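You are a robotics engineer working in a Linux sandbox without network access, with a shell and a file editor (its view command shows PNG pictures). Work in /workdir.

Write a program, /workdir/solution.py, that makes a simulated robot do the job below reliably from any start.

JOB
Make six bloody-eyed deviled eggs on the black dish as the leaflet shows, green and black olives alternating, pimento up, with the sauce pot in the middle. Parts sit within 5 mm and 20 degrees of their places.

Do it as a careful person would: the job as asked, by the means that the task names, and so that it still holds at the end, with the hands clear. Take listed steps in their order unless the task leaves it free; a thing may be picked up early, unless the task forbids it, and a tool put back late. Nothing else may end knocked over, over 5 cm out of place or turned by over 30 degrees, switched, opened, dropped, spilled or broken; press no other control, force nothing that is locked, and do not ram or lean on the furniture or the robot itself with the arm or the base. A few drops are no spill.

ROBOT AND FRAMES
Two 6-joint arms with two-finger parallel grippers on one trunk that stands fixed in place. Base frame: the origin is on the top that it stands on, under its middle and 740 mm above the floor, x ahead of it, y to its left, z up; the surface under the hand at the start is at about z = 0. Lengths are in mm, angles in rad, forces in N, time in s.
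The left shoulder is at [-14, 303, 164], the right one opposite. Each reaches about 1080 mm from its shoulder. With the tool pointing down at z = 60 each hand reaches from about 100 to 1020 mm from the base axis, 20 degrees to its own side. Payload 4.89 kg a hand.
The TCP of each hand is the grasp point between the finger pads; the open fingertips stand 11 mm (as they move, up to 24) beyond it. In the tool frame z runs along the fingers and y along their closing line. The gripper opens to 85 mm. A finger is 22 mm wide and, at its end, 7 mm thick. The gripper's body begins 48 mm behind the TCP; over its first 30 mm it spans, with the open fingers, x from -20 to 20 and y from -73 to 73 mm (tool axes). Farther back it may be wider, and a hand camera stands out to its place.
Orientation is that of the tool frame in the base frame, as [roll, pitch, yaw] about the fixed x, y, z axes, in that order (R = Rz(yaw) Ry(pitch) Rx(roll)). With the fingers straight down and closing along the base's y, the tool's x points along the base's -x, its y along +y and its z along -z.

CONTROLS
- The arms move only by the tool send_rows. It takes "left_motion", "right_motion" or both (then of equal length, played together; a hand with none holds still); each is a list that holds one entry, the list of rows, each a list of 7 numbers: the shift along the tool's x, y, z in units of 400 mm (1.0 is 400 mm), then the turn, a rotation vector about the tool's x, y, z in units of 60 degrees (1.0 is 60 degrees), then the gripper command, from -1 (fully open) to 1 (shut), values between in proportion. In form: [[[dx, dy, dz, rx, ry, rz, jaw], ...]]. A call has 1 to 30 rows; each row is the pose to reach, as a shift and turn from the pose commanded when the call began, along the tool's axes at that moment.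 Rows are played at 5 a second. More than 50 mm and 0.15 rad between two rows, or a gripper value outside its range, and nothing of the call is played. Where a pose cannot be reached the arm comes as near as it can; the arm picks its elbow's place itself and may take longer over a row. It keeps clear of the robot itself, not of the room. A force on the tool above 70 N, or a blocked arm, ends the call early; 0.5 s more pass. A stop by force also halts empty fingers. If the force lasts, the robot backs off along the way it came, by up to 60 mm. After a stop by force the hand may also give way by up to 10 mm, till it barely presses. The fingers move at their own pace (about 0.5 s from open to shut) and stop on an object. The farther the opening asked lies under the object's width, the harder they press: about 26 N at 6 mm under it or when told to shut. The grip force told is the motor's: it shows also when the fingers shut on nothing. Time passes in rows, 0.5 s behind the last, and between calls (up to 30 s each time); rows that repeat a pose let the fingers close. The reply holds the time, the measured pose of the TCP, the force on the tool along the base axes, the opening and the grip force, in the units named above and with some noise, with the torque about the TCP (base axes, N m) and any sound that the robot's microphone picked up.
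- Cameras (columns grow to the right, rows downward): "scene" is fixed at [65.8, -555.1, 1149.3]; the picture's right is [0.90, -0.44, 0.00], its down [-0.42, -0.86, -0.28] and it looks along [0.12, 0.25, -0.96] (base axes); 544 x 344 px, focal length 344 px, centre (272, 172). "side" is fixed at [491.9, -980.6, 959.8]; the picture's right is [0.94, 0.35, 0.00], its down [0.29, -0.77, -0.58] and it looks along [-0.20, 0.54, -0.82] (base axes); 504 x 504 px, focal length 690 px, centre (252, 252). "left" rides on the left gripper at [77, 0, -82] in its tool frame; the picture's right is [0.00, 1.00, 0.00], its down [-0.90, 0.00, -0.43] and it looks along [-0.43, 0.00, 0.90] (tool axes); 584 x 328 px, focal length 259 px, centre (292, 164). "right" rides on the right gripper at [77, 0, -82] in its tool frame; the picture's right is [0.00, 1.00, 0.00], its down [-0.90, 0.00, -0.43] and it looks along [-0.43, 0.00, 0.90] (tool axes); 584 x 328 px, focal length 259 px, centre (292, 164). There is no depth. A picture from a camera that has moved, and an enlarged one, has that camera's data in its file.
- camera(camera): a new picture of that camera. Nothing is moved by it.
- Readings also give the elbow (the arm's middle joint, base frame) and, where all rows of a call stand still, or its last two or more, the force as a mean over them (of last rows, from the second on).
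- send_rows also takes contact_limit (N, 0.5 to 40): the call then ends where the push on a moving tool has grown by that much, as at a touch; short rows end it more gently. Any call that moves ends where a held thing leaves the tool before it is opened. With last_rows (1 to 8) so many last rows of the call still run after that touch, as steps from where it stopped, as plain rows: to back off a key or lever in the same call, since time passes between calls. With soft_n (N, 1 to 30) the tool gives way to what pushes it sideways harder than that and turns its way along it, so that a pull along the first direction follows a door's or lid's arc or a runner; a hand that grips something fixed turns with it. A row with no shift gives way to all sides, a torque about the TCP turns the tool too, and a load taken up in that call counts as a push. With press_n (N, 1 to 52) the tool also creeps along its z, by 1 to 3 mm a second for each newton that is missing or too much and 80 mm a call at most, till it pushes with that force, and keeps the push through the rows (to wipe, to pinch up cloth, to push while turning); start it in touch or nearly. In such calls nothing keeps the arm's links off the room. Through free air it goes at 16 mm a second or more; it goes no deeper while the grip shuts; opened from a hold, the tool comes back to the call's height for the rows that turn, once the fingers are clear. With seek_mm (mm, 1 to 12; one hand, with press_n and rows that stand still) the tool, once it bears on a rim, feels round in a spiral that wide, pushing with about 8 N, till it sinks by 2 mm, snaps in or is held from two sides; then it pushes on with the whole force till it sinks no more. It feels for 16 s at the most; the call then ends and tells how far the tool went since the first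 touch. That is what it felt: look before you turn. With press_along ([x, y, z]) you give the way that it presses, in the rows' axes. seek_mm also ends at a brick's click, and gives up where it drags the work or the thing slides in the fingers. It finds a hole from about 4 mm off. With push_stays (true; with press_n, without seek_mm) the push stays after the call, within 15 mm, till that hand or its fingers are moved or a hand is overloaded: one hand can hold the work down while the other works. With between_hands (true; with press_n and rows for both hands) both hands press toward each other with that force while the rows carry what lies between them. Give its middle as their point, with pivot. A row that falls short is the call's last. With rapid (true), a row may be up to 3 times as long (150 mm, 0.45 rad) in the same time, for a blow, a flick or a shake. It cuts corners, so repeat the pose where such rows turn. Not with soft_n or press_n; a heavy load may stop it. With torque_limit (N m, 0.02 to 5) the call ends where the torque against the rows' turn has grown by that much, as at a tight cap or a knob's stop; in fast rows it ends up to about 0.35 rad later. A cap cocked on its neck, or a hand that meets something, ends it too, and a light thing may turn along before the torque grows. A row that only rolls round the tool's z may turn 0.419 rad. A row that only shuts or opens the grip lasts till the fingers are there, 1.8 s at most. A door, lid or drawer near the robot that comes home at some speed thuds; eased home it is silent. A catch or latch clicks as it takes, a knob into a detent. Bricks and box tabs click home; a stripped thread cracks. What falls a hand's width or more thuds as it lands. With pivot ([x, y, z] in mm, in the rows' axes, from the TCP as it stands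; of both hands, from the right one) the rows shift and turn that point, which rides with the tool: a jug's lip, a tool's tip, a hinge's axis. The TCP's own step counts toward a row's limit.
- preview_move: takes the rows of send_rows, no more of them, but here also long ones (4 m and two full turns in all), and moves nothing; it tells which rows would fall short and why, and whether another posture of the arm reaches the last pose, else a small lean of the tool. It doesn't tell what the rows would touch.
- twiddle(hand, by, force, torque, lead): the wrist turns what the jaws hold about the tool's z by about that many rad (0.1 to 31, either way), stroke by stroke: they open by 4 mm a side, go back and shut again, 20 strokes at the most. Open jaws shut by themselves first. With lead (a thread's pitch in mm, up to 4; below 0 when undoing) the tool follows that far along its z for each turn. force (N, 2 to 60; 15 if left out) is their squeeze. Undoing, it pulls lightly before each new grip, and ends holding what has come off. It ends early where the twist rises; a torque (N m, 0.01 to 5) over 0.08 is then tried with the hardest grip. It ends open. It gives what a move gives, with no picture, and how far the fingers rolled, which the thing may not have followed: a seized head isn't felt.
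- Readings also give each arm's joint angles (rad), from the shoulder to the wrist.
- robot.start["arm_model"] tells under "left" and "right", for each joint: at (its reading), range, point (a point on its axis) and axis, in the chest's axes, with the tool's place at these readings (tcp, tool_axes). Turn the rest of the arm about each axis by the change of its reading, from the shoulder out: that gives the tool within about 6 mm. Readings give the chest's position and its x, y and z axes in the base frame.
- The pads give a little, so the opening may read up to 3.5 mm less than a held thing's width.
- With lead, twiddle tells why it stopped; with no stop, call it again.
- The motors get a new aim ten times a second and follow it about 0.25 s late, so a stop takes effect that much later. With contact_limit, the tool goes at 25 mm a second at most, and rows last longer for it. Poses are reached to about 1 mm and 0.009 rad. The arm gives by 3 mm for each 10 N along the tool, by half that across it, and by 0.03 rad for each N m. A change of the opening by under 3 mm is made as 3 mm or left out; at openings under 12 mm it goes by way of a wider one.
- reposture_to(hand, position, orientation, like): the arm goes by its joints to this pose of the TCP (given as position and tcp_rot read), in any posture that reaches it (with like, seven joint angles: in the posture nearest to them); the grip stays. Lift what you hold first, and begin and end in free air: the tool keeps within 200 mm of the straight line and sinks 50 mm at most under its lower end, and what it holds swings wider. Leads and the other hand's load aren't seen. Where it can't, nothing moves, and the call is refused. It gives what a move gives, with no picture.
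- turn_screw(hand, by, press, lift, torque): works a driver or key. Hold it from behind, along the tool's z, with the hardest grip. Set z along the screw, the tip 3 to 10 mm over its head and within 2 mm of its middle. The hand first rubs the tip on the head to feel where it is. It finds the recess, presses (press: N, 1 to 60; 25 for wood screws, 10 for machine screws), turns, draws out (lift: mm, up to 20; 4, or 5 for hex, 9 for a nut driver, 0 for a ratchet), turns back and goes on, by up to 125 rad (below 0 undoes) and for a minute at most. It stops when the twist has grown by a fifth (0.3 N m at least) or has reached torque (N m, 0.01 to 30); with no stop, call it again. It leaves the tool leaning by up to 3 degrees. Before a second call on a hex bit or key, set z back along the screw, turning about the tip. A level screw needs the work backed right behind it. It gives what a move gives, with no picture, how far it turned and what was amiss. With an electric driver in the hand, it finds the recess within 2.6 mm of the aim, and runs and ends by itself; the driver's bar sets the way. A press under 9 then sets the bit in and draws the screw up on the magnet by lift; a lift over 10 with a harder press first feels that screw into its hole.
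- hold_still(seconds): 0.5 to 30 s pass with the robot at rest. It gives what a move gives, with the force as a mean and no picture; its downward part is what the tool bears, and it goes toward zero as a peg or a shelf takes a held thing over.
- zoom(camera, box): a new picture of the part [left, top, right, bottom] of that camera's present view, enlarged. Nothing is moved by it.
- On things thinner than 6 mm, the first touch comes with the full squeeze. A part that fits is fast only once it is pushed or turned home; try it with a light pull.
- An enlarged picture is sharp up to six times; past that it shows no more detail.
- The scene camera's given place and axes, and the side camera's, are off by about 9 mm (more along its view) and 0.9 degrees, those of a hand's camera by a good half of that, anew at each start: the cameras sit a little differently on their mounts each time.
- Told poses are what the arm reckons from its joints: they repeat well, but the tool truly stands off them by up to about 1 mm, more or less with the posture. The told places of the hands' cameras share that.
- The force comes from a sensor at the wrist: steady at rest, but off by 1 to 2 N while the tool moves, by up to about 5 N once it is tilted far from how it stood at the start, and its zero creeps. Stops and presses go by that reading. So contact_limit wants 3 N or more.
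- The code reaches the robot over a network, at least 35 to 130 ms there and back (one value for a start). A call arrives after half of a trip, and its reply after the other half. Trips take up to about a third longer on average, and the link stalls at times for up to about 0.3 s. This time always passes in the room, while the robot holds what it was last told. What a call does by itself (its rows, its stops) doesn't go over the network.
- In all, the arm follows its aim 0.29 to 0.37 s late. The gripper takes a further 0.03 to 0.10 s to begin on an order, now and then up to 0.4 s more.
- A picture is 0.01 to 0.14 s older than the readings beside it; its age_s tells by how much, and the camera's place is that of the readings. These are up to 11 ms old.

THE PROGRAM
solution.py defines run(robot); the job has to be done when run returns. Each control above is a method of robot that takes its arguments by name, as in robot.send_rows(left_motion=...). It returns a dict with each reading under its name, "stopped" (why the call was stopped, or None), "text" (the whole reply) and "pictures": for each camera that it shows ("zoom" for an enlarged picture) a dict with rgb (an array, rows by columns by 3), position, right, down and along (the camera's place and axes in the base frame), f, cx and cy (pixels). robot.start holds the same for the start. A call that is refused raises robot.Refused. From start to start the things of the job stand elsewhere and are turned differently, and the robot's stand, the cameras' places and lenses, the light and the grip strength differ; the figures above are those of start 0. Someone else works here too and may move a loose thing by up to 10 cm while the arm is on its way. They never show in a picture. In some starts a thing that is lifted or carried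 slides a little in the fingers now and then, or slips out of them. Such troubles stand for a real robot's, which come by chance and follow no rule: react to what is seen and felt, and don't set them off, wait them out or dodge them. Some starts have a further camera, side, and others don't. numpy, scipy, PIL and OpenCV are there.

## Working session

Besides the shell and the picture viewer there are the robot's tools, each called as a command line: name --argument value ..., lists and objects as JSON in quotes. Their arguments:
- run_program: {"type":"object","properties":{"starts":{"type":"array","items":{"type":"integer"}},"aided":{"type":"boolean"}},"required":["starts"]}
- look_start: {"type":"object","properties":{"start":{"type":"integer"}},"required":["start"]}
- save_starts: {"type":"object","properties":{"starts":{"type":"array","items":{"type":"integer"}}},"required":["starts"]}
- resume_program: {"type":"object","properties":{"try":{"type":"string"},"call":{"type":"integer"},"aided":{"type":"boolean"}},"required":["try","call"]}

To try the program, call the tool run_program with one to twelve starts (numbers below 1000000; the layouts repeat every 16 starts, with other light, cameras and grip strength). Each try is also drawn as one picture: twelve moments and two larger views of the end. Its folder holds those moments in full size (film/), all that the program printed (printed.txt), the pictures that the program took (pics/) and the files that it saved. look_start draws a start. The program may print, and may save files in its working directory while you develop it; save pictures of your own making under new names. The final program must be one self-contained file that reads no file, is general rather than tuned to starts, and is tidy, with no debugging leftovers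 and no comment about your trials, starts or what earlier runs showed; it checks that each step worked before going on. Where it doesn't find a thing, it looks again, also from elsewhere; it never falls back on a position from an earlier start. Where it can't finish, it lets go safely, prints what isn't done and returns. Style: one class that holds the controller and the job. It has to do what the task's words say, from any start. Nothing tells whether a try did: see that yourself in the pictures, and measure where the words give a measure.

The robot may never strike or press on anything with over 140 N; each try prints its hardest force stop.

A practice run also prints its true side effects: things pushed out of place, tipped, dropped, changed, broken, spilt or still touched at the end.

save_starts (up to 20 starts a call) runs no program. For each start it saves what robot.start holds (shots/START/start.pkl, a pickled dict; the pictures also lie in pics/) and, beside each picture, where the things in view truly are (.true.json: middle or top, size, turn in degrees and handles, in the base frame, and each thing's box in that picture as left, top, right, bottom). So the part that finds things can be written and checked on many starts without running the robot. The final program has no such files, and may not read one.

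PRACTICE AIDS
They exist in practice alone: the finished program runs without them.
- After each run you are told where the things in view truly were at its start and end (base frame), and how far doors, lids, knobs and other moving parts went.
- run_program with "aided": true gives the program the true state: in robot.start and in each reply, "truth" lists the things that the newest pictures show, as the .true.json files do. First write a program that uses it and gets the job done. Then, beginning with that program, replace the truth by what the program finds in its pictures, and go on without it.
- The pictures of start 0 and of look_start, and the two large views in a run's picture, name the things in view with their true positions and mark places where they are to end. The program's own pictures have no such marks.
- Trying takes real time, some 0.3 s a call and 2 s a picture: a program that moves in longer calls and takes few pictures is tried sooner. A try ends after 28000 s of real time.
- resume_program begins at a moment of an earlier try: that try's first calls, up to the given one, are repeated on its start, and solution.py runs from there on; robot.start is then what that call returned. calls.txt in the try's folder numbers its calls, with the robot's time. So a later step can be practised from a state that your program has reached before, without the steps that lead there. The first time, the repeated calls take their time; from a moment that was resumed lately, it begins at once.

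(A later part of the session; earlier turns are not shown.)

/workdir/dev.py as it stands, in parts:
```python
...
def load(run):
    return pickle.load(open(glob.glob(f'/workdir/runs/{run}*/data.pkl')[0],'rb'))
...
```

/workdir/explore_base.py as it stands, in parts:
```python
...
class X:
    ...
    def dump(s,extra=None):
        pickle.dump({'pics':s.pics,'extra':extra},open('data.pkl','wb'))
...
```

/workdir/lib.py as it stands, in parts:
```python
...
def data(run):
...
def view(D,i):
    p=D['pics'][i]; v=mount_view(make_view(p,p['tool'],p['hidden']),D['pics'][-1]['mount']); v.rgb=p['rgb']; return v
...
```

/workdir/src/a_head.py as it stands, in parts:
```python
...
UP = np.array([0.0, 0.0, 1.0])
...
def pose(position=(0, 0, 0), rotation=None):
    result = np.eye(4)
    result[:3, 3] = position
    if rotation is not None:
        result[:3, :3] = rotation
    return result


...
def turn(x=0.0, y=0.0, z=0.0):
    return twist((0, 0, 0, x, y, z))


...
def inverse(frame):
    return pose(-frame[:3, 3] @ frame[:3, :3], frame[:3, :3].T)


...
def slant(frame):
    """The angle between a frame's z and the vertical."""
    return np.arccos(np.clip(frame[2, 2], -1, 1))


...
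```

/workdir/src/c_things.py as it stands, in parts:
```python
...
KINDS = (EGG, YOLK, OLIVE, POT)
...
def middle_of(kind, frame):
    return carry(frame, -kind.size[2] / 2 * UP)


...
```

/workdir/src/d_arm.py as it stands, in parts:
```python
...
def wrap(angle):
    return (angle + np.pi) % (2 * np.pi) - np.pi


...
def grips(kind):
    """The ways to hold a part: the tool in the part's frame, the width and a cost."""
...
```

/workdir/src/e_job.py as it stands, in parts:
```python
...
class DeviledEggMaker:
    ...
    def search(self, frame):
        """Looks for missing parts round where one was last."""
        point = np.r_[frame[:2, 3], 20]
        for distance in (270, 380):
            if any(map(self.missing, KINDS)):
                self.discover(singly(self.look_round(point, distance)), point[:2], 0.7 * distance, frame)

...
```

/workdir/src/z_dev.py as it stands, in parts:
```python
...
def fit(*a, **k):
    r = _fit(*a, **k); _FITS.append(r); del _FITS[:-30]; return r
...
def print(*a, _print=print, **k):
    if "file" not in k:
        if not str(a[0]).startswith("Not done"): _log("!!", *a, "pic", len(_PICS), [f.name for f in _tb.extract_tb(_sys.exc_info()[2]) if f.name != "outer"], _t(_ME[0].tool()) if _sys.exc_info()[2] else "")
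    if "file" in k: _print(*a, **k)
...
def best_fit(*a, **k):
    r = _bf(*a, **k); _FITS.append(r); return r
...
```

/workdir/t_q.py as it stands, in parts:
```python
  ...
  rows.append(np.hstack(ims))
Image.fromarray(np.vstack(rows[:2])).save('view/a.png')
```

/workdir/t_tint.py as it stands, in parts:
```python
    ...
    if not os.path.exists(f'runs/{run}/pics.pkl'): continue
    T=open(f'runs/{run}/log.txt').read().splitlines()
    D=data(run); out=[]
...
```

View /workdir/runs/025_start6/film.png

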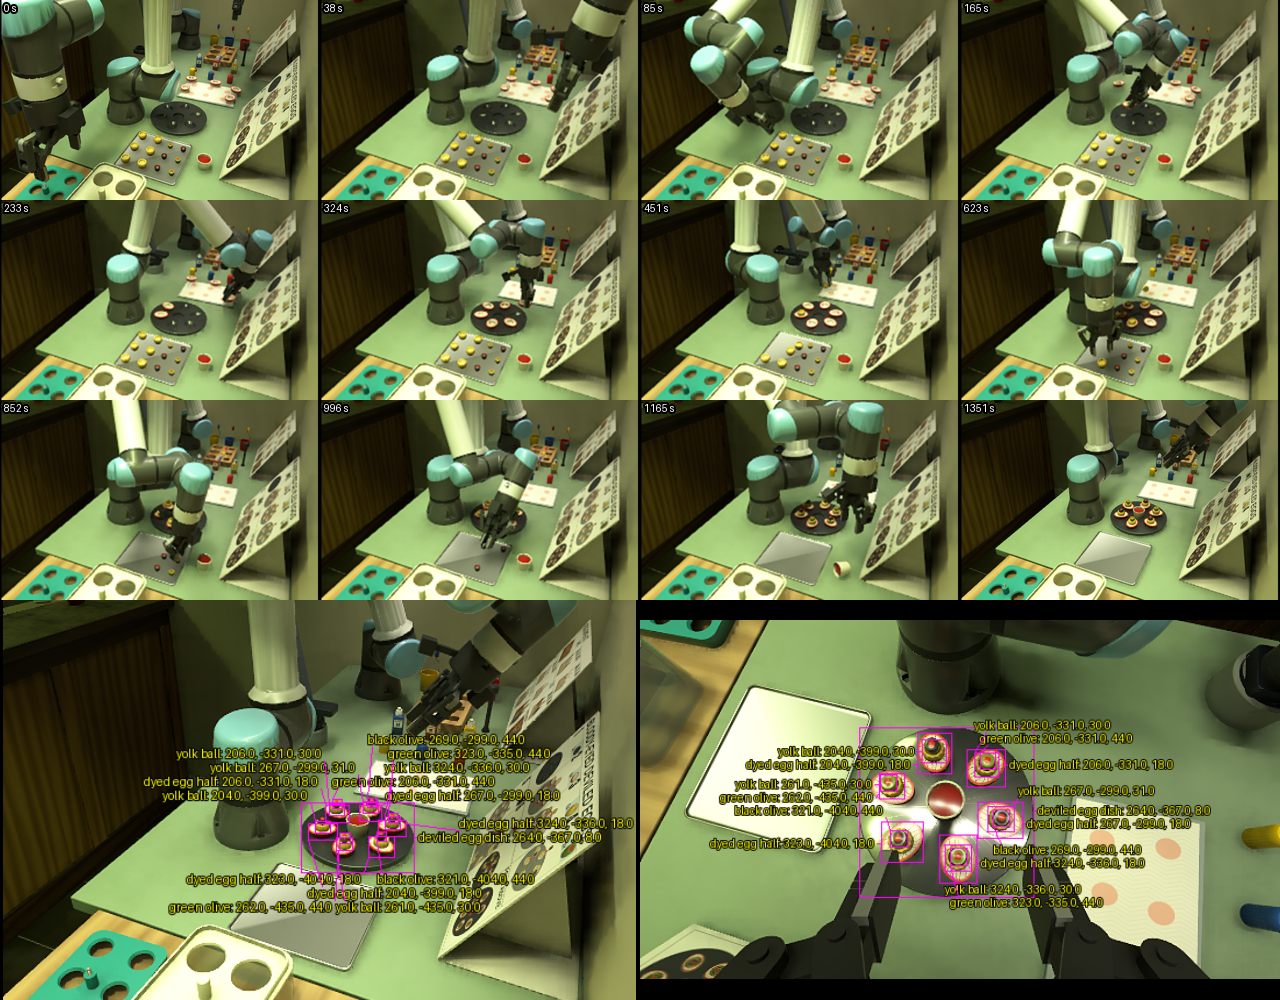

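```bash
cd /workdir && awk -F'[][]' '$2+0>796 && $2+0<862' runs/025_start14/log.txt | cut -c1-200; echo; awk -F'[][]' '$2+0>320 && $2+0<372' runs/025_start11/log.txt | cut -c1-200; for s in 6 14 5 11; do echo == $s; grep -E "DONE" runs/025_start$s/log.txt | tail -7 | cut -c1-150; done
```

```text
[801.7] examine olive green (371.5 -556.1 17.9 | yaw -0 tilt 0.0) 0.93   TRUE err [ 0.5 -0.1 -0.1] yaw -90.0 tilt 0 green pic 180
[801.7]   grip (372.3 -556.3 35.7 | yaw -15 tilt 9) w 18.0 cost 0.31 9.0 0
[810.2]     jaw 16.2 17.5 3.0
[813.3]   squeeze 15.8 17.5 3.8 last fit 0.91
[817.8]   hold 0.77 [ 1.73  0.46 -2.31  0.56  6.66 -0.  ]   TRUE err [-2.  -0.2  2.8] yaw -80.0 tilt 0 green pic 182
[817.8]   seat (264.3 -356.4 51.1 | yaw -151 tilt 0.0) ['0.75', '0.97'] dish (323.4 -322.8 15.1 | yaw -31 tilt 0.0)
[822.7]   text: right hand out of reach, approached as far as the arm can: row 3 (row 3: the arm would meet the robot's body; short by 4.0 mm and 0.0 rad)
[822.7]   lower short 12.8  (265.4 -357.2 79.4 | yaw -0 tilt 3) 17.5 4.6
[825.6]   hold 0.71 [ 0.53  0.07 -1.36 -0.95 -8.48 -0.73]   TRUE err [-2.3 -0.9  3. ] yaw -50.0 tilt 7 green pic 184
[825.6]   seat (264.5 -356.5 51.2 | yaw -151 tilt 0.0) ['0.64', '0.95'] dish (323.7 -322.8 15.2 | yaw -31 tilt 0.0)
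[831.2]   lower short 3.4 STOP (268.5 -355.4 68.2 | yaw 29 tilt 11) 17.5 4.1
[833.8]   hold 0.97 [-0.38  0.25  0.67  0.2   4.37  0.15]   TRUE err [-1.8  0.6  3. ] yaw -65.0 tilt 2 green pic 186
[833.8]   seat (264.8 -356.0 51.2 | yaw -151 tilt 0.0) ['0.73', '0.97'] dish (323.6 -322.5 15.2 | yaw -31 tilt 0.0)
[839.0]   lower short 2.4 STOP (267.1 -356.4 68.3 | yaw 14 tilt 7) 17.5 4.4
[841.9]   DONE 0.92 (-1.0 1.2 3.0 | yaw 180 tilt 2.2)   TRUE err [-1.3 -0.5  3.2] yaw -65.0 tilt 1 green pic 188
[849.0] examine olive green (371.0 -612.3 17.9 | yaw -0 tilt 0.0) 1.00   TRUE err [ 0.  -0.3 -0.1] yaw -90.0 tilt 0 green pic 192
[849.0]   grip (371.0 -612.3 34.3 | yaw -60 tilt 0) w 18.0 cost 0.00 0.0 0
[858.1]     jaw 16.2 17.5 2.6
[861.2]   squeeze 15.6 17.5 4.8 last fit 0.97

[324.9]   lower short 0.6  (389.6 -410.4 40.3 | yaw -6 tilt 1) 41.3 4.5
[327.6]   DONE 0.93 (-1.0 -0.4 0.3 | yaw 0 tilt 0.2)   TRUE err [1.  0.4 0.8] yaw -5.0 tilt 0 dyed  pic 86
[333.7] examine yolk  (229.6 -576.4 26.2 | yaw 0 tilt 0.0) 0.95   TRUE err [ 0.6 -0.4  0.2] yaw -95.0 tilt 0 yolk  pic 90
[333.7]   grip (229.8 -576.6 38.9 | yaw -45 tilt 9) w 29.0 cost 0.31 9.0 0
[336.6]   lose_sight (229.6 -576.4 26.2 | yaw 0 tilt 0.0) 0.79   TRUE ? pic 91
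[336.6] !! Setback: the yolk is not where it was pic 91 ['make', 'fill', '_pick2', 'pick', 'lose_sight'] (229.6 -577.3 83.9 | yaw -45 tilt 9)
[342.6] searched (229.6 -576.4 26.2 | yaw 0 tilt 180) missing [0, 0, 0, 0] last [('yolk', '', '(250.4 -598.8 27.1 | yaw -0 tilt 0.0)')] pic 95
[349.1] examine yolk  (250.5 -598.9 26.5 | yaw 0 tilt 0.0) 0.93   TRUE err [0.5 0.1 0.5] yaw -94.0 tilt 0 yolk  pic 99
[349.1]   grip (250.2 -599.2 39.2 | yaw -135 tilt 9) w 29.0 cost 0.31 9.0 0
[358.6]   squeeze 26.6 28.0 3.7 last fit 0.93
[365.9]   hold 0.87 [-1.21  0.14 -0.29 -0.52 -0.2  -0.08]   TRUE err [ 0.9 -0.5  1.2] yaw 66.0 tilt 1 yolk  pic 101
[365.9]   seat (254.0 -397.5 42.5 | yaw 175 tilt 0.0) ['0.84', '0.80'] dish (322.1 -403.4 15.5 | yaw -5 tilt 0.0)
[370.9]   lower short 1.0  (254.0 -398.1 55.8 | yaw 25 tilt 9) 28.0 3.5
== 6
[838.9]   DONE 0.86 (-0.2 1.1 0.7 | yaw 104 tilt 3.7)   TRUE err [-0.4 -1.   1.1] yaw -9.0 tilt 0 green pic 202
[946.6]   DONE 0.79 (0.5 0.1 1.0 | yaw -91 tilt 0.6)   TRUE err [-1.4 -0.9  1.4] yaw 28.0 tilt 0 green pic 224
[975.4]   DONE 0.86 (-1.5 0.4 0.9 | yaw 29 tilt 2.4)   TRUE err [-0.8 -0.8  1.2] yaw -34.0 tilt 2 green pic 232
[1072.7]   DONE 0.94 (0.4 1.4 0.4 | yaw 180 tilt 5.0)   TRUE ? pic 254
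[1102.9]   DONE 0.90 (-0.5 -2.7 0.9 | yaw -30 tilt 1.7)   TRUE err [-0.8 -0.4  1.3] yaw -29.0 tilt 4 black pic 262
[1131.3]   DONE 0.82 (-0.7 -1.1 0.8 | yaw -46 tilt 3.4)   TRUE err [-1.1 -0.1  1.2] yaw 74.0 tilt 2 black pic 270
[1342.0]   DONE 0.99 (-0.3 0.5 0.3 | yaw -138 tilt 0.2)  pic 314
== 14
[841.9]   DONE 0.92 (-1.0 1.2 3.0 | yaw 180 tilt 2.2)   TRUE err [-1.3 -0.5  3.2] yaw -65.0 tilt 1 green pic 188
[875.1]   DONE 0.80 (-0.3 1.7 0.5 | yaw -2 tilt 2.3)   TRUE err [0.2 0.6 0.7] yaw -5.0 tilt 2 green pic 196
[954.7]   DONE 0.85 (-0.0 0.6 0.0 | yaw 30 tilt 1.9)   TRUE err [0.1 0.4 0.3] yaw -2.0 tilt 0 green pic 209
[982.2]   DONE 0.80 (0.3 0.1 -0.2 | yaw -90 tilt 1.9)   TRUE err [0.9 1.1 0. ] yaw -27.0 tilt 3 black pic 217
[1090.7]   DONE 0.83 (-1.9 0.4 0.3 | yaw -121 tilt 1.6)   TRUE ? pic 239
[1119.5]   DONE 0.91 (1.2 0.1 0.7 | yaw 45 tilt 0.7)   TRUE err [0.3 0.8 1. ] yaw -9.0 tilt 3 black pic 247
[1272.3]   DONE 0.99 (0.7 0.0 0.8 | yaw 90 tilt 0.1)  pic 286
== 5
[802.9]   DONE 0.77 (0.2 -0.2 0.5 | yaw -119 tilt 2.2)   TRUE err [-0.1  0.7  0.3] yaw 59.0 tilt 0 green pic 184
[866.6]   DONE 0.77 (-0.4 0.9 1.0 | yaw -46 tilt 2.4)   TRUE err [0.5 0.6 0.9] yaw -16.0 tilt 3 green pic 201
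[928.0]   DONE 0.84 (0.7 0.2 0.6 | yaw -166 tilt 0.7)   TRUE err [0.4 0.7 0.5] yaw 30.0 tilt 0 green pic 214
[995.6]   DONE 0.87 (-0.3 -0.2 0.8 | yaw -135 tilt 3.2)   TRUE err [ 0.6 -0.3  0.7] yaw -48.0 tilt 0 black pic 231
[1027.6]   DONE 0.87 (-0.7 -0.4 0.4 | yaw 74 tilt 2.3)   TRUE ? pic 239
[1093.6]   DONE 0.93 (0.9 -0.0 1.7 | yaw 120 tilt 1.4)   TRUE err [0.1 0.3 1.6] yaw 146.0 tilt 0 black pic 252
[1148.8]   DONE 1.00 (0.5 0.9 1.6 | yaw -45 tilt 0.4)  pic 260
== 11
[710.1]   DONE 0.79 (-0.1 -1.1 0.0 | yaw 44 tilt 1.3)   TRUE err [ 1.2 -0.3  0.7] yaw -140.0 tilt 1 green pic 188
[767.3]   DONE 0.83 (1.4 -0.2 0.2 | yaw -60 tilt 3.5)   TRUE err [ 0.8 -0.3  0.9] yaw -45.0 tilt 2 green pic 205
[823.3]   DONE 0.85 (-1.8 -0.2 0.8 | yaw 91 tilt 2.7)   TRUE err [0.8 0.6 1.5] yaw -96.0 tilt 2 green pic 218
[911.4]   DONE 0.94 (0.6 0.8 0.2 | yaw 105 tilt 8.4)   TRUE ? pic 240
[942.0]   DONE 0.83 (-0.4 0.2 0.0 | yaw 104 tilt 2.3)   TRUE err [0.5 0.4 0.7] yaw -63.0 tilt 0 black pic 248
[967.3]   DONE 0.87 (-1.2 0.0 0.7 | yaw 30 tilt 0.9)   TRUE err [ 1.  -0.2  1.5] yaw -10.0 tilt 1 black pic 256
[1132.4]   DONE 1.00 (0.5 -0.4 1.1 | yaw -120 tilt 0.2)  pic 292
```

```bash
cd /workdir && cat > t_hold.py <<'E'
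import re,sys,glob,numpy as np
np.set_printoptions(precision=2,suppress=True,linewidth=200)
A={}
for f in sorted(sum([glob.glob(f'runs/{r}_*/log.txt') for r in sys.argv[1:]],[])):
    for l in open(f):
        m=re.search(r'\] +(hold|DONE|examine).*TRUE err \[(.*?)\] yaw \S+ tilt (\S+) (\w+)',l)
        if m and float(m[3])<30: A.setdefault((m[1],m[4]),[]).append(list(map(float,m[2].split()))+[float(m[3])])
for k,v in sorted(A.items()):
    v=np.array(v); r=np.hypot(v[:,0],v[:,1])
    print('%-8s %-6s n=%3d'%(*k,len(v)),'xy',np.percentile(r,[50,90,100]),'z',np.percentile(v[:,2],[0,10,50,90,100]),'tilt',np.percentile(v[:,3],[50,90,100]))
E
python t_hold.py 025; python t_hold.py 022 023
```

```text
DONE     black  n=  8 xy [0.87 1.2  1.42] z [0.   0.49 1.1  1.53 1.6 ] tilt [1.5 3.3 4. ]
DONE     dyed   n= 21 xy [0.72 1.24 1.3 ] z [-0.4  0.2  0.5  0.8  1.3] tilt [0. 0. 0.]
DONE     green  n= 12 xy [0.93 1.38 1.66] z [0.3  0.32 0.9  1.49 3.2 ] tilt [1. 2. 3.]
DONE     yolk   n= 20 xy [0.72 0.97 1.3 ] z [0.1  0.2  1.1  2.01 2.6 ] tilt [2. 3. 8.]
examine  black  n= 11 xy [0.71 1.   1.03] z [-0.3 -0.1  0.1  0.7  0.8] tilt [0. 0. 0.]
examine  dyed   n= 21 xy [0.94 1.32 1.78] z [-1.2 -1.  -0.6 -0.2 -0.1] tilt [0. 0. 0.]
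examine  green  n= 20 xy [0.84 1.21 1.43] z [-0.8  -0.7  -0.05  0.7   1.3 ] tilt [0. 0. 2.]
examine  yolk   n= 28 xy [0.64 0.8  0.92] z [-0.8  -0.63  0.05  0.6   0.7 ] tilt [0. 0. 0.]
hold     black  n=  8 xy [0.89 2.37 3.89] z [-4.5  -1.28  0.7   1.17  1.8 ] tilt [0. 1. 1.]
hold     dyed   n= 21 xy [0.85 1.39 1.53] z [-1.4 -0.8 -0.5  0.1  0.3] tilt [1. 1. 2.]
hold     green  n= 14 xy [0.82 1.98 2.47] z [-0.2  -0.04  0.8   2.94  3.  ] tilt [0.  1.7 7. ]
hold     yolk   n= 20 xy [0.92 1.23 1.52] z [-1.8  -0.7   0.25  0.75  1.3 ] tilt [0.  1.1 2. ]
DONE     black  n= 14 xy [0.76 1.61 1.97] z [-0.1   0.03  0.35  1.5   1.8 ] tilt [1. 2. 4.]
DONE     dyed   n= 35 xy [0.81 1.35 2.44] z [-0.5   0.04  0.4   0.96  1.3 ] tilt [0. 0. 0.]
DONE     green  n= 21 xy [0.81 1.52 1.63] z [-0.5 -0.3  0.5  1.2  1.8] tilt [1. 3. 3.]
DONE     yolk   n= 35 xy [0.64 1.67 2.01] z [-0.2   0.44  1.2   1.86  2.2 ] tilt [1. 2. 4.]
examine  black  n= 19 xy [0.85 1.7  2.  ] z [-1.3  -1.1  -0.2   0.92  1.9 ] tilt [0. 0. 0.]
examine  dyed   n= 40 xy [0.55 1.29 2.2 ] z [-1.7  -1.3  -0.65  0.21  0.6 ] tilt [ 0.  0. 19.]
examine  green  n= 27 xy [0.89 1.17 1.51] z [-1.5  -1.2  -0.7   0.24  0.7 ] tilt [0. 0. 0.]
examine  yolk   n= 46 xy [0.91 1.32 1.65] z [-0.7  -0.5   0.05  0.7   1.1 ] tilt [0. 0. 0.]
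hold     black  n= 16 xy [0.96 2.2  4.1 ] z [-1.2 -0.9 -0.1  0.7  0.9] tilt [ 0.5 24.5 27. ]
hold     dyed   n= 36 xy [0.61 1.23 1.51] z [-1.4  -1.   -0.6  -0.05  0.9 ] tilt [1. 2. 6.]
hold     green  n= 21 xy [0.85 1.3  1.34] z [-1.4 -1.  -0.5  0.1  0.6] tilt [0. 0. 1.]
hold     yolk   n= 35 xy [0.72 1.29 1.58] z [-1.   -0.56 -0.1   0.72  0.8 ] tilt [0. 1. 1.]
```

```bash
cd /workdir && for r in runs/022_* runs/023_* runs/025_*; do grep -E "hold .*(black|green)" $r/log.txt | awk -v r=$r '{print r, $0}' | python3 -c "
import sys,re
for l in sys.stdin:
    m=re.search(r'TRUE err \[(.*?)\] yaw \S+ tilt (\S+)',l); e=list(map(float,m[1].split()))
    if sum(x*x for x in e)>4 or float(m[2])>5: print(l[5:].rstrip()[:190])"; done
```

```text
022_start2 [656.4]   hold 0.93 [  0.74   0.59   1.42  -0.57 -23.39  -0.11]   TRUE err [ 1.3  1.1 -1.2] yaw -66.0 tilt 20 black pic 164
022_start6 [798.8]   hold 0.82 [  0.32  -1.87   0.85   1.67 -15.8    1.48]   TRUE err [ 2.9 -2.9  0.9] yaw 39.0 tilt 27 black pic 211
022_start6 [846.2]   hold 0.97 [ 0.76 -0.18  0.27 -0.46 -1.24 -0.29]   TRUE err [ 0.1 -1.   0.5] yaw -49.0 tilt 7 black pic 223
022_start6 [906.2]   hold 0.82 [ -1.    -0.85   2.59  -4.25 -16.22  -0.63]   TRUE err [ 0.4 -1.8 -1. ] yaw -68.0 tilt 22 black pic 239
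022_start8 [710.5]   hold 0.84 [ 1.41 -1.54  0.8  -5.33 -3.2  -0.02]   TRUE err [ 2.  -1.6  0.8] yaw 47.0 tilt 16 black pic 181
022_start9 [658.8]   hold 0.86 [  2.34  -0.55   0.77  -2.25 -22.79   0.43]   TRUE err [-0.4 -0.2 -0.5] yaw -175.0 tilt 27 black pic 163
025_start14 [817.8]   hold 0.77 [ 1.73  0.46 -2.31  0.56  6.66 -0.  ]   TRUE err [-2.  -0.2  2.8] yaw -80.0 tilt 0 green pic 182
025_start14 [825.6]   hold 0.71 [ 0.53  0.07 -1.36 -0.95 -8.48 -0.73]   TRUE err [-2.3 -0.9  3. ] yaw -50.0 tilt 7 green pic 184
025_start14 [833.8]   hold 0.97 [-0.38  0.25  0.67  0.2   4.37  0.15]   TRUE err [-1.8  0.6  3. ] yaw -65.0 tilt 2 green pic 186
025_start14 [973.5]   hold 0.64 [-3.48  0.4   4.25  2.06 -2.24 -0.01]   TRUE err [ 3.4  1.9 -4.5] yaw -28.0 tilt 1 black pic 215
025_start5 [1085.6]   hold 0.81 [ 1.16  0.36 -1.96 -0.07  0.81 -0.01]   TRUE err [-0.9 -0.6  1.8] yaw 145.0 tilt 1 black pic 250
```

```bash
cd /workdir && cat > t_h2.py <<'E'
from lib import *
import re,os
cases=[]
for run in sorted(os.listdir('runs')):
    if run[:3] not in ('022','023','025'): continue
    D=None
    for l in open(f'runs/{run}/log.txt'):
        m=re.search(r'hold (\S+) \[(.*?)\]\s+TRUE err \[(.*?)\] yaw \S+ tilt (\S+) (black|green) pic (\d+)',l)
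        if not m: continue
        D=D or data(run); i=int(m[6])-1; p=D['pics'][i]
        t=[t for t in p.get('truth',[])]
        cases.append((run,i,float(m[1]),np.array(m[2].split(),float),np.array(m[3].split(),float),float(m[4]),m[5],view(D,i)))
pickle.dump(cases,open('/tmp/holds.pkl','wb'))
ims=[]
for run,i,sc,d,e,tilt,c,v in cases:
    if np.linalg.norm(e)>2 or tilt>5 or len(ims)<2:
        im=cv2.resize(v.rgb[:,100:-100],(320,272)); cv2.putText(im,'%s %d %.2f t%d'%(run,i,sc,tilt),(2,14),0,.45,(0,255,255)); ims.append(im)
print(len(cases),v.rgb.shape)
while len(ims)%4: ims.append(0*ims[0])
cv2.imwrite('view/a.png',np.vstack([np.hstack(ims[k:k+4]) for k in range(0,len(ims),4)])[...,::-1])
E
python t_h2.py
```

```text
59 (328, 584, 3)
```

View /workdir/view/a.png

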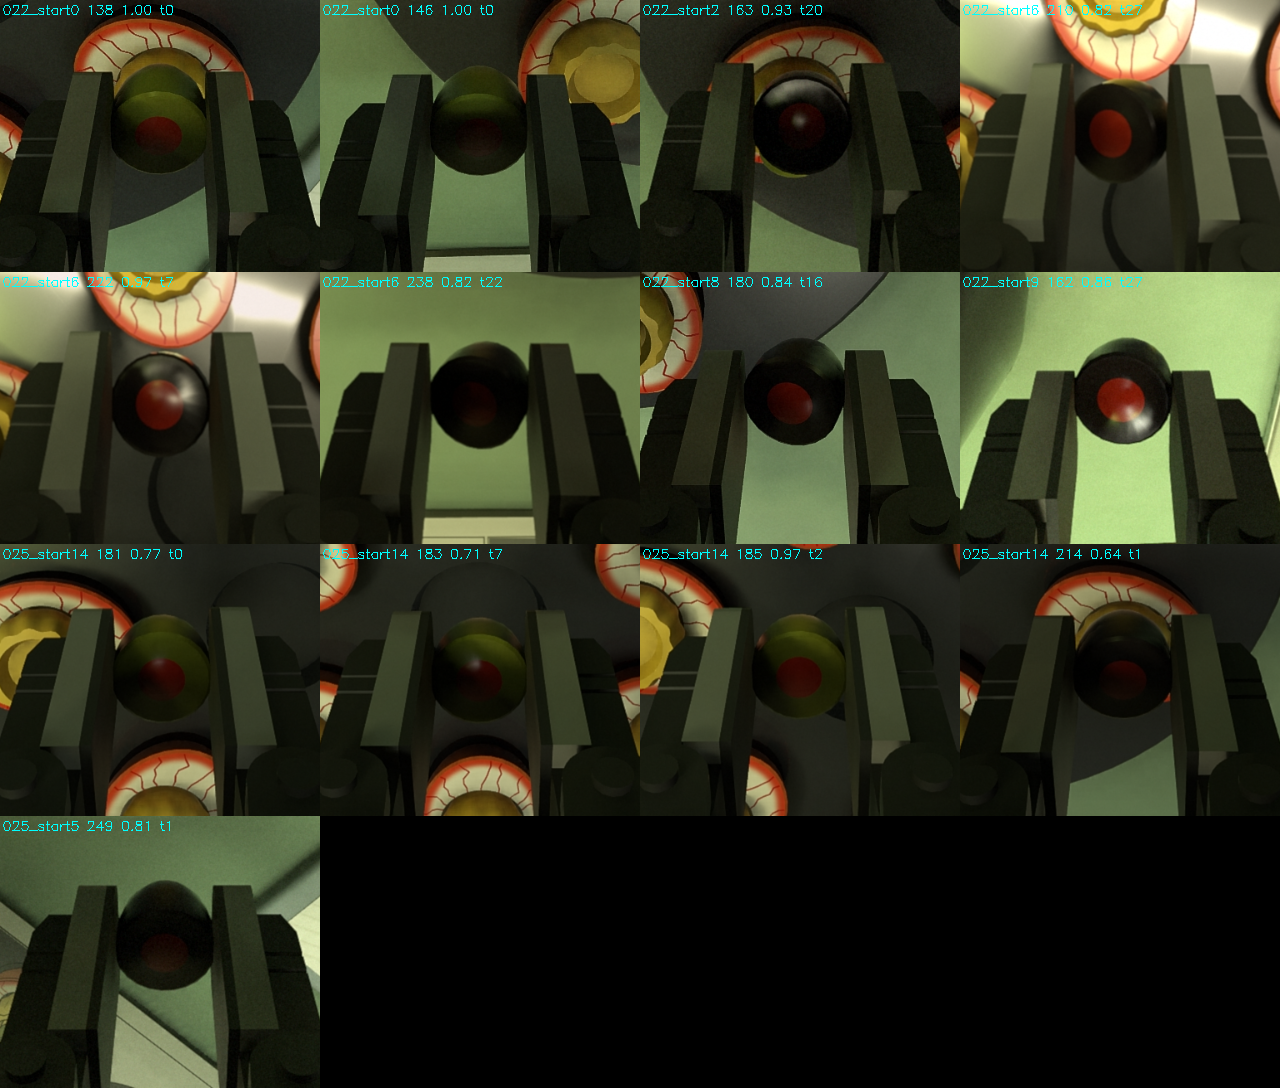

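```bash
cd /workdir && for r in 022_start2 022_start6 022_start8 022_start9 022_start0; do echo == $r; grep -A7 "examine olive" runs/$r/log.txt | grep -E "examine|grip|squeeze|hold|DONE|jaw" | sed 's/| yaw/y/; s/TRUE err//; s/examine olive//' | cut -c1-140 | awk '{printf "%s", $0; print ""}' | grep -A5 -E "black \(" | head -20; done; diff <(grep -A12 "^OLIVE = " src_v2/c_things.py | head -9) <(grep -A12 "^OLIVE = " src/c_things.py| head -9)
```

```text
== 022_start2
[643.6]  black (311.9 -400.0 17.6 y -8 tilt 20.6) 0.80    [-1.5  0.4  0.1] yaw -88.0 tilt 0 black pic 162
[643.6]   grip (317.4 -398.5 32.9 y 9 tilt 21) w 18.0 cost 0.00 0.0 0
[652.3]   squeeze 16.2 18.0 3.3 last fit 0.78
[656.4]   hold 0.93 [  0.74   0.59   1.42  -0.57 -23.39  -0.11]    [ 1.3  1.1 -1.2] yaw -66.0 tilt 20 black pic 164
[664.6]   DONE 0.84 (0.0 -0.4 0.2 y 105 tilt 1.7)    [ 0.   0.9 -0.1] yaw -69.0 tilt 0 black pic 166
[671.1]  black (312.7 -455.9 16.7 y 0 tilt 0.0) 0.75    [-0.3  1.1 -1.3] yaw -88.0 tilt 0 black pic 170
[671.1]   grip (312.7 -455.9 33.1 y -15 tilt 0) w 18.0 cost 0.00 0.0 0
[680.7]     jaw 16.2 17.3 1.5
[683.7]   squeeze 15.4 17.3 3.9 last fit 0.77
[689.5]   hold 1.00 [-0.47  0.67 -0.63 -0.28 -0.12  0.  ]    [-0.7  0.3 -0.5] yaw -15.0 tilt 0 black pic 172
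[697.5]   DONE 0.96 (0.9 -1.2 0.3 y -75 tilt 0.5)    [-0.8  0.1 -0. ] yaw -15.0 tilt 2 black pic 174
[703.7]  black (355.4 -342.3 17.8 y -7 tilt 18.1) 0.76   TRUE ? pic 178
[703.7]   grip (360.3 -341.1 33.3 y 9 tilt 18) w 18.0 cost 0.00 0.0 0
[712.7]     jaw 16.2 17.6 3.1
[715.8]   squeeze 15.8 17.6 4.7 last fit 0.79
[720.3]   hold 0.81 [  0.39   0.71   1.23  -0.23 -20.99  -0.13]   TRUE ? pic 180
[728.2]   DONE 0.94 (-0.7 -2.2 0.2 y -0 tilt 3.0)   TRUE ? pic 182
== 022_start6
[775.8]  black (296.1 -596.7 18.0 y 4 tilt 26.5) 0.71    [-2.   0.1  0.7] yaw -90.0 tilt 0 black pic 209
[775.8]   grip (300.8 -605.4 35.3 y -119 tilt 37) w 18.0 cost 1.15 33.0 0
[787.8]     jaw 16.2 16.3 1.5
[790.8]   squeeze 15.4 17.0 4.9 last fit 0.62
[798.8]   hold 0.82 [  0.32  -1.87   0.85   1.67 -15.8    1.48]    [ 2.9 -2.9  0.9] yaw 39.0 tilt 27 black pic 211
[813.1]  black (206.5 -400.3 49.3 y 141 tilt 50.0) 0.71    [-0.6  0.1 -1.2] yaw 42.0 tilt 55 black pic 217
[820.9]  black (206.5 -400.4 49.2 y 161 tilt 50.0) 0.70    [-0.6  0.  -1.3] yaw 42.0 tilt 55 black pic 221
[820.9]   grip (218.4 -403.2 64.9 y 106 tilt 34) w 18.0 cost 1.15 33.0 0
[833.9]   squeeze 16.2 18.9 5.5 last fit 0.73
[846.2]   hold 0.97 [ 0.76 -0.18  0.27 -0.46 -1.24 -0.29]    [ 0.1 -1.   0.5] yaw -49.0 tilt 7 black pic 223
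[854.1]   DONE 0.91 (-0.9 -0.7 0.5 y -135 tilt 0.2)    [-0.4 -0.6  0.8] yaw -50.0 tilt 1 black pic 225
[861.3]  black (340.4 -540.3 16.6 y 0 tilt 0.0) 0.62   TRUE ? pic 229
[861.3]   grip (340.4 -540.3 32.9 y -60 tilt 0) w 18.0 cost 0.00 0.0 0
[871.6]   squeeze 16.2 17.8 4.2 last fit 0.72
[876.1]   hold 1.00 [ 0.15  0.17 -0.34  0.16 -0.4   0.  ]   TRUE ? pic 231
[883.9]   DONE 0.78 (-0.2 0.1 -0.0 y -15 tilt 1.2)   TRUE ? pic 233
[891.2]  black (295.5 -651.1 17.9 y -12 tilt 24.0) 0.73    [-1.8 -0.7  0.5] yaw -90.0 tilt 0 black pic 237
[891.2]   grip (301.0 -647.4 32.8 y -22 tilt 24) w 18.0 cost 0.00 0.0 0
[901.5]   squeeze 16.2 18.9 6.8 last fit 0.69
[906.2]   hold 0.82 [ -1.    -0.85   2.59  -4.25 -16.22  -0.63]    [ 0.4 -1.8 -1. ] yaw -68.0 tilt 22 black pic 239
== 022_start8
[661.4]  black (330.8 -414.7 18.2 y -0 tilt 0.0) 0.75    [ 0.8 -0.7  0.2] yaw -89.0 tilt 0 black pic 171
[661.4]   grip (330.8 -414.7 34.6 y 30 tilt 0) w 18.0 cost 0.00 0.0 0
[670.0]     jaw 16.2 17.7 2.6
[672.9]   squeeze 15.6 17.7 4.0 last fit 0.78
[677.6]   hold 1.00 [ 0.46 -1.05 -0.19  0.29 -0.44 -0.  ]    [ 0.3 -1.8  0.5] yaw -75.0 tilt 0 black pic 173
[685.5]   DONE 0.94 (-0.0 -0.6 0.5 y 105 tilt 1.7)    [ 0.7 -1.7  1.5] yaw -74.0 tilt 1 black pic 175
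[692.1]  black (330.8 -358.9 19.6 y -2 tilt 15.7) 0.83    [-1.  -1.3  1.9] yaw -89.0 tilt 0 black pic 179
[692.1]   grip (335.2 -358.1 35.4 y -61 tilt 16) w 18.0 cost 0.00 0.0 0
[702.8]   squeeze 16.2 18.9 3.5 last fit 0.79
[710.5]   hold 0.84 [ 1.41 -1.54  0.8  -5.33 -3.2  -0.02]    [ 2.  -1.6  0.8] yaw 47.0 tilt 16 black pic 181
[718.1]   DONE 0.92 (1.1 -0.0 0.8 y -15 tilt 1.4)    [ 1.  -1.7  1.8] yaw 46.0 tilt 1 black pic 183
[724.5]  black (375.8 -302.2 18.3 y 0 tilt 0.0) 0.88   TRUE ? pic 187
[724.5]   grip (375.8 -302.2 34.6 y -60 tilt 0) w 18.0 cost 0.00 0.0 0
[735.3]     jaw 16.2 17.9 3.1
[738.0]   squeeze 15.8 17.7 3.8 last fit 0.79
[743.6]   hold 1.00 [ 1.03 -1.4   0.16 -0.28 -0.93  0.  ]   TRUE ? pic 189
[751.2]   DONE 0.91 (-2.0 -1.9 1.0 y 90 tilt 1.3)   TRUE ? pic 191
== 022_start9
[644.3]  black (383.6 -551.0 18.2 y -0 tilt 26.8) 0.81    [-0.5 -0.1  0.9] yaw -96.0 tilt 0 black pic 161
[644.3]   grip (390.3 -550.1 35.6 y -13 tilt 11) w 18.0 cost 0.63 -18.0 0
[653.1]   squeeze 16.2 18.0 4.6 last fit 0.73
[658.8]   hold 0.86 [  2.34  -0.55   0.77  -2.25 -22.79   0.43]    [-0.4 -0.2 -0.5] yaw -175.0 tilt 27 black pic 163
[683.5]  black (381.3 -546.4 17.0 y -0 tilt 0.0) 0.71    [ 0.3  0.6 -1. ] yaw -88.0 tilt 0 black pic 168
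[683.5]   grip (383.2 -546.9 35.6 y -15 tilt 18) w 18.0 cost 0.63 18.0 0
[692.3]   squeeze 16.2 17.2 3.3 last fit 0.76
[698.6]   hold 1.00 [ 0.66 -0.49 -1.13  0.16 -0.94  0.06]    [ 1.2  0.9 -0.3] yaw -5.0 tilt 0 black pic 170
[706.7]   DONE 0.78 (-0.0 -0.6 0.1 y -90 tilt 1.3)    [ 0.4 -0.5  0.2] yaw -5.0 tilt 2 black pic 172
[714.6]  black (378.7 -602.1 16.9 y -0 tilt 0.0) 0.72    [ 0.7 -0.1 -1.1] yaw -95.0 tilt 0 black pic 176
[714.6]   grip (378.7 -602.1 33.3 y -30 tilt 0) w 18.0 cost 0.00 0.0 0
[725.2]   squeeze 16.2 17.6 3.6 last fit 0.74
[729.9]   hold 1.00 [-0.61  0.39 -0.89 -0.57 -0.76 -0.  ]    [ 1.   0.2 -0.6] yaw -70.0 tilt 1 black pic 178
[738.2]   DONE 0.85 (0.9 -1.8 0.3 y 90 tilt 0.9)    [ 0.4 -0.1  0.4] yaw -70.0 tilt 2 black pic 180
[745.1]  black (434.7 -494.0 18.1 y 0 tilt 18.2) 0.73   TRUE ? pic 184
[745.1]   grip (439.8 -493.2 33.6 y 1 tilt 18) w 18.0 cost 0.00 0.0 0
[754.1]   squeeze 16.2 17.6 4.0 last fit 0.77
[759.7]   hold 0.90 [  1.4    0.3   -0.01  -0.53 -16.94  -0.09]   TRUE ? pic 186
[768.5]   DONE 0.92 (0.4 -0.2 0.4 y -30 tilt 4.6)   TRUE ? pic 188
[775.2] examine sauce pot  (446.8 -382.0 36.4 y -0 tilt 0.0) 0.94  pic 192
== 022_start0
[626.7]  black (326.0 -542.6 17.3 y -0 tilt 0.0) 0.82    [ 1.   0.4 -0.7] yaw -86.0 tilt 0 black pic 161
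[626.7]   grip (326.0 -542.6 33.7 y -30 tilt 0) w 18.0 cost 0.00 0.0 0
[635.0]     jaw 16.2 17.6 3.0
[638.3]   squeeze 15.8 17.6 4.0 last fit 0.86
[642.6]   hold 1.00 [ 0.24 -0.42 -0.23  0.16 -0.09 -0.  ]    [ 0.2  0.3 -0.6] yaw -42.0 tilt 0 black pic 163
[650.8]   DONE 0.94 (1.3 0.0 0.6 y -165 tilt 1.4)    [-0.4 -0.   0.7] yaw -41.0 tilt 0 black pic 165
[656.9]  black (368.4 -483.4 17.8 y 2 tilt 10.5) 0.85   TRUE ? pic 169
[656.9]   grip (371.4 -483.1 33.9 y -58 tilt 10) w 18.0 cost 0.00 0.0 0
[666.5]   squeeze 16.2 18.5 4.3 last fit 0.86
[671.9]   hold 1.00 [ 0.55 -0.98 -0.26 -3.9  -3.75  0.  ]   TRUE ? pic 171
[680.0]   DONE 0.93 (-0.1 0.8 0.4 y 0 tilt 1.9)   TRUE ? pic 173
[687.4]  black (325.8 -600.7 17.6 y -5 tilt 0.0) 0.78    [ 0.8  0.3 -0.4] yaw -86.0 tilt 0 black pic 177
[687.4]   grip (325.8 -600.7 34.0 y -35 tilt 0) w 18.0 cost 0.00 0.0 0
[698.4]   squeeze 16.2 17.6 3.7 last fit 0.81
[703.4]   hold 1.00 [ 0.44 -0.59 -0.31  0.22 -0.77 -0.  ]    [ 0.5 -0.3  0.6] yaw -37.0 tilt 0 black pic 179
[711.6]   DONE 0.99 (-0.8 -0.4 0.1 y 74 tilt 1.4)    [0.  0.4 0.2] yaw -37.0 tilt 1 black pic 181
[717.4] examine sauce pot  (465.3 -474.0 36.0 y -0 tilt 0.0) 0.97  pic 185
1,6c1,7
< OLIVE = Kind("olive", (18, 18, 14),
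<              [ring(4.12, 4.12, 0, "ruddy", -1, count=40), ring(8.83, 8.83, -0.5, "light", 0, (-9, 0.02)),
<               ring(8.8, 8.8, -5.5, "light", 0, (0.02, 0.3))], [],
<              [Pattern("pink", [(1.5, 1.5)], [(7, 7), (11, 11)], 0.1, 1.2)],
<              rise=9, contact=2, depth=7.5, squeeze=1.8)
< POT = Kind("sauce pot", (46, 46, 36),
---
> OLIVE = Kind("olive", (18, 18, 14), OLIVE_BODY,
>              [ring(4.12, 4.12, 0, "ruddy", -1), Outline(OLIVE_BODY, None, "bright", 0, -8)],
>              [Pattern("pink", [(1.5, 1.5)], [(7, 7), (11, 11)], 0.1, 1.2),
>               Pattern("dark", [(2, 2), (5, 5)], [(13, 13)], 0.15, 1.5),
>               Pattern("yellow", [(2, 2), (5, 5)], [(13, 13)], 0.15, 1.5)],
>              least=0.68, rise=9, contact=2, depth=7.5, squeeze=1.8)
> POT = Kind("sauce pot", (46, 46, 36), POT_BODY,
8,9c9
<             ring(19.6, 19.6, -6.2, "red", -1, (-9, -0.05))], [],
<            [Pattern("crimson", [(6, 6), (14, 14)], [(27, 27)], 0.12, 2.5)],
---
>             ring(19.6, 19.6, -6.2, "red", -1, (-9, -0.05)), Outline(POT_BODY, None, "light", 0, 1)],
```

```bash
cd /workdir && cat > t_h3.py <<'E'
from lib import *
import re,os
cases=[]
for run in sorted(os.listdir('runs')):
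    if run[:3] not in ('023','025'): continue
    D=data(run); kind=None
    for l in open(f'runs/{run}/log.txt'):
        m=re.search(r'examine (egg half|yolk|olive|sauce pot) \w* ?\(\S+ \S+ \S+ \| yaw (\S+) tilt (\S+)\)',l)
        if m: kind={k.name:k for k in KINDS}[m[1]]; pyaw=float(m[2]); ok=float(m[3])<2
        m=re.search(r'grip \(\S+ \S+ \S+ \| yaw (\S+) tilt \S+\) w \S+ cost \S+ (\S+) (\d)',l)
        if m:
            ang=np.radians(float(m[1])-pyaw)
            g=min([g for g in grips(kind) if round(np.degrees(g.family[0]))==float(m[2]) and g.family[1]==int(m[3])],key=lambda g:abs(wrap(np.arctan2(-g.tool[0,1],g.tool[1,1])-ang)))
        m=re.search(r'hold (\S+) \[(.*?)\].* pic (\d+)',l)
        if m and ok: cases.append((run,int(m[3])-1,kind.name,inverse(g.tool),view(D,int(m[3])-1)))
pickle.dump(cases,open('/tmp/holds.pkl','wb')); print(len(cases))
E
python t_h3.py; cat > t_h4.py <<'E'
from lib import *
cases=pickle.load(open('/tmp/holds.pkl','rb')); K={k.name:k for k in KINDS}
def old(view,kind,hold):
    tool=view.tool
    slides = sorted(itertools.product((0, -4, 4), (0, 4, 8), (0, -0.3, 0.3)), key=np.count_nonzero)
    starts = [tool @ pose(hold[:3, 3] + (x, 0, z)) @ turn(y=tip) @ pose(rotation=hold[:3, :3]) for x, z, tip in slides]
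    return best_fit([view], kind.outlines, starts, (2, 2, 2, 0.1, 0.1, 0.1), 0.8)
def new(sl,margin):
  def f(view,kind,hold):
    tool=view.tool; slack=sl+(0.1,0.1,0.1); frame=tool@hold
    found=fit([view],kind.outlines,frame,slack)
    starts=[pose(frame[:3,3]-drop*UP)@turn(*tip*tool[:3,1])@pose(rotation=frame[:3,:3]) for drop,tip in itertools.product((0,3,6,9),(0,-.3,.3))]
    fr,a=best_fit([view],kind.outlines,starts,slack,0.85,(found[0],found[1]+margin))
    return fr,a
  return f
for name,f in (('old',old),('.6 2',new((.6,.6,2),.1)),('.3 2',new((.3,.3,2),.1)),('.4 1',new((.4,.4,1),.1))):
  for up,tip in ((0,0),(4,0),(3,.25)):
    A={}
    for run,i,k,hold,v in cases:
        T=v.tool@hold; h=inverse(v.tool)@pose(T[:3,3]+up*UP)@turn(*tip*v.tool[:3,1])@pose(rotation=T[:3,:3])
        fr,a=f(v,K[k],h); d=inverse(v.tool)[:3,:3]@(middle_of(K[k],fr)-middle_of(K[k],T))
        A.setdefault(k,[]).append([abs(d[0]),abs(d[2]),np.degrees(slant(inverse(T)@fr)),-a])
    print(name,up,tip,*['| %s x %.1f/%.1f z %.1f/%.1f t %.0f/%.0f a %.2f'%(k[:4],*np.percentile(v,[80,100],axis=0).T.ravel()[:6],-np.max(v,0)[3]) for k,v in A.items()])
E
python t_h4.py
```

```text
77
old 0 0 | egg  x 0.8/1.5 z 0.5/1.7 t 1/2 a 0.84 | yolk x 0.8/2.7 z 0.8/2.4 t 1/3 a 0.81 | oliv x 1.2/8.0 z 1.3/9.0 t 2/17 a 0.38 | sauc x 1.0/1.1 z 1.2/1.7 t 1/1 a 0.74
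old 4 0 | egg  x 1.2/1.6 z 1.3/1.6 t 2/2 a 0.84 | yolk x 2.0/3.7 z 2.3/3.6 t 3/5 a 0.81 | oliv x 2.2/3.3 z 2.9/4.1 t 3/17 a 0.39 | sauc x 1.3/1.4 z 1.8/1.8 t 1/1 a 0.74
old 3 0.25 | egg  x 1.3/1.9 z 1.3/1.7 t 2/4 a 0.82 | yolk x 2.1/2.8 z 2.2/2.7 t 4/5 a 0.80 | oliv x 2.4/9.1 z 2.7/7.2 t 5/34 a 0.31 | sauc x 2.2/3.2 z 2.8/4.1 t 2/3 a 0.65
.6 2 0 0 | egg  x 0.3/0.7 z 1.0/2.0 t 1/2 a 0.89 | yolk x 0.3/0.5 z 1.2/1.7 t 1/2 a 0.85 | oliv x 0.1/0.7 z 0.9/1.4 t 1/2 a 0.39 | sauc x 0.1/0.1 z 0.7/0.9 t 0/0 a 0.83
.6 2 4 0 | egg  x 0.6/1.3 z 1.4/1.8 t 2/3 a 0.84 | yolk x 0.9/1.5 z 1.9/2.4 t 2/3 a 0.77 | oliv x 0.9/1.9 z 1.7/5.0 t 1/4 a 0.32 | sauc x 0.4/0.5 z 1.1/1.3 t 0/1 a 0.77
.6 2 3 0.25 | egg  x 0.8/1.6 z 1.5/2.0 t 3/4 a 0.84 | yolk x 1.5/2.0 z 2.1/2.6 t 4/6 a 0.84 | oliv x 1.4/1.9 z 1.8/4.3 t 6/39 a 0.33 | sauc x 0.7/0.9 z 1.3/1.4 t 1/1 a 0.84
.3 2 0 0 | egg  x 0.3/0.5 z 1.3/2.6 t 2/3 a 0.82 | yolk x 0.5/1.2 z 1.5/2.0 t 3/5 a 0.80 | oliv x 0.1/0.6 z 0.9/1.6 t 2/3 a 0.37 | sauc x 0.1/0.1 z 0.7/0.9 t 1/1 a 0.82
.3 2 4 0 | egg  x 0.7/1.1 z 1.5/2.4 t 3/3 a 0.77 | yolk x 0.8/1.8 z 2.0/3.0 t 2/4 a 0.75 | oliv x 0.5/1.7 z 1.3/5.1 t 1/2 a 0.34 | sauc x 0.2/0.3 z 0.9/1.1 t 1/1 a 0.84
.3 2 3 0.25 | egg  x 0.8/1.4 z 1.6/2.4 t 3/5 a 0.74 | yolk x 1.2/2.4 z 2.1/2.9 t 4/6 a 0.78 | oliv x 1.2/1.9 z 1.7/4.3 t 7/15 a 0.33 | sauc x 0.4/0.5 z 1.0/1.1 t 1/1 a 0.83
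.4 1 0 0 | egg  x 0.2/0.7 z 1.0/1.8 t 2/2 a 0.84 | yolk x 0.3/0.8 z 1.1/1.5 t 2/4 a 0.82 | oliv x 0.2/0.4 z 0.7/1.3 t 1/3 a 0.37 | sauc x 0.2/0.2 z 0.6/0.7 t 1/1 a 0.82
.4 1 4 0 | egg  x 1.1/2.5 z 1.8/2.4 t 3/5 a 0.84 | yolk x 1.7/2.4 z 2.7/3.5 t 3/4 a 0.79 | oliv x 1.2/2.1 z 1.9/4.7 t 2/3 a 0.31 | sauc x 0.7/0.7 z 1.5/1.6 t 1/1 a 0.78
.4 1 3 0.25 | egg  x 1.4/2.4 z 1.8/2.5 t 4/6 a 0.85 | yolk x 1.9/2.5 z 2.2/2.6 t 4/7 a 0.82 | oliv x 1.6/2.1 z 2.0/5.0 t 7/12 a 0.32 | sauc x 0.8/1.0 z 1.4/1.5 t 1/1 a 0.83
```

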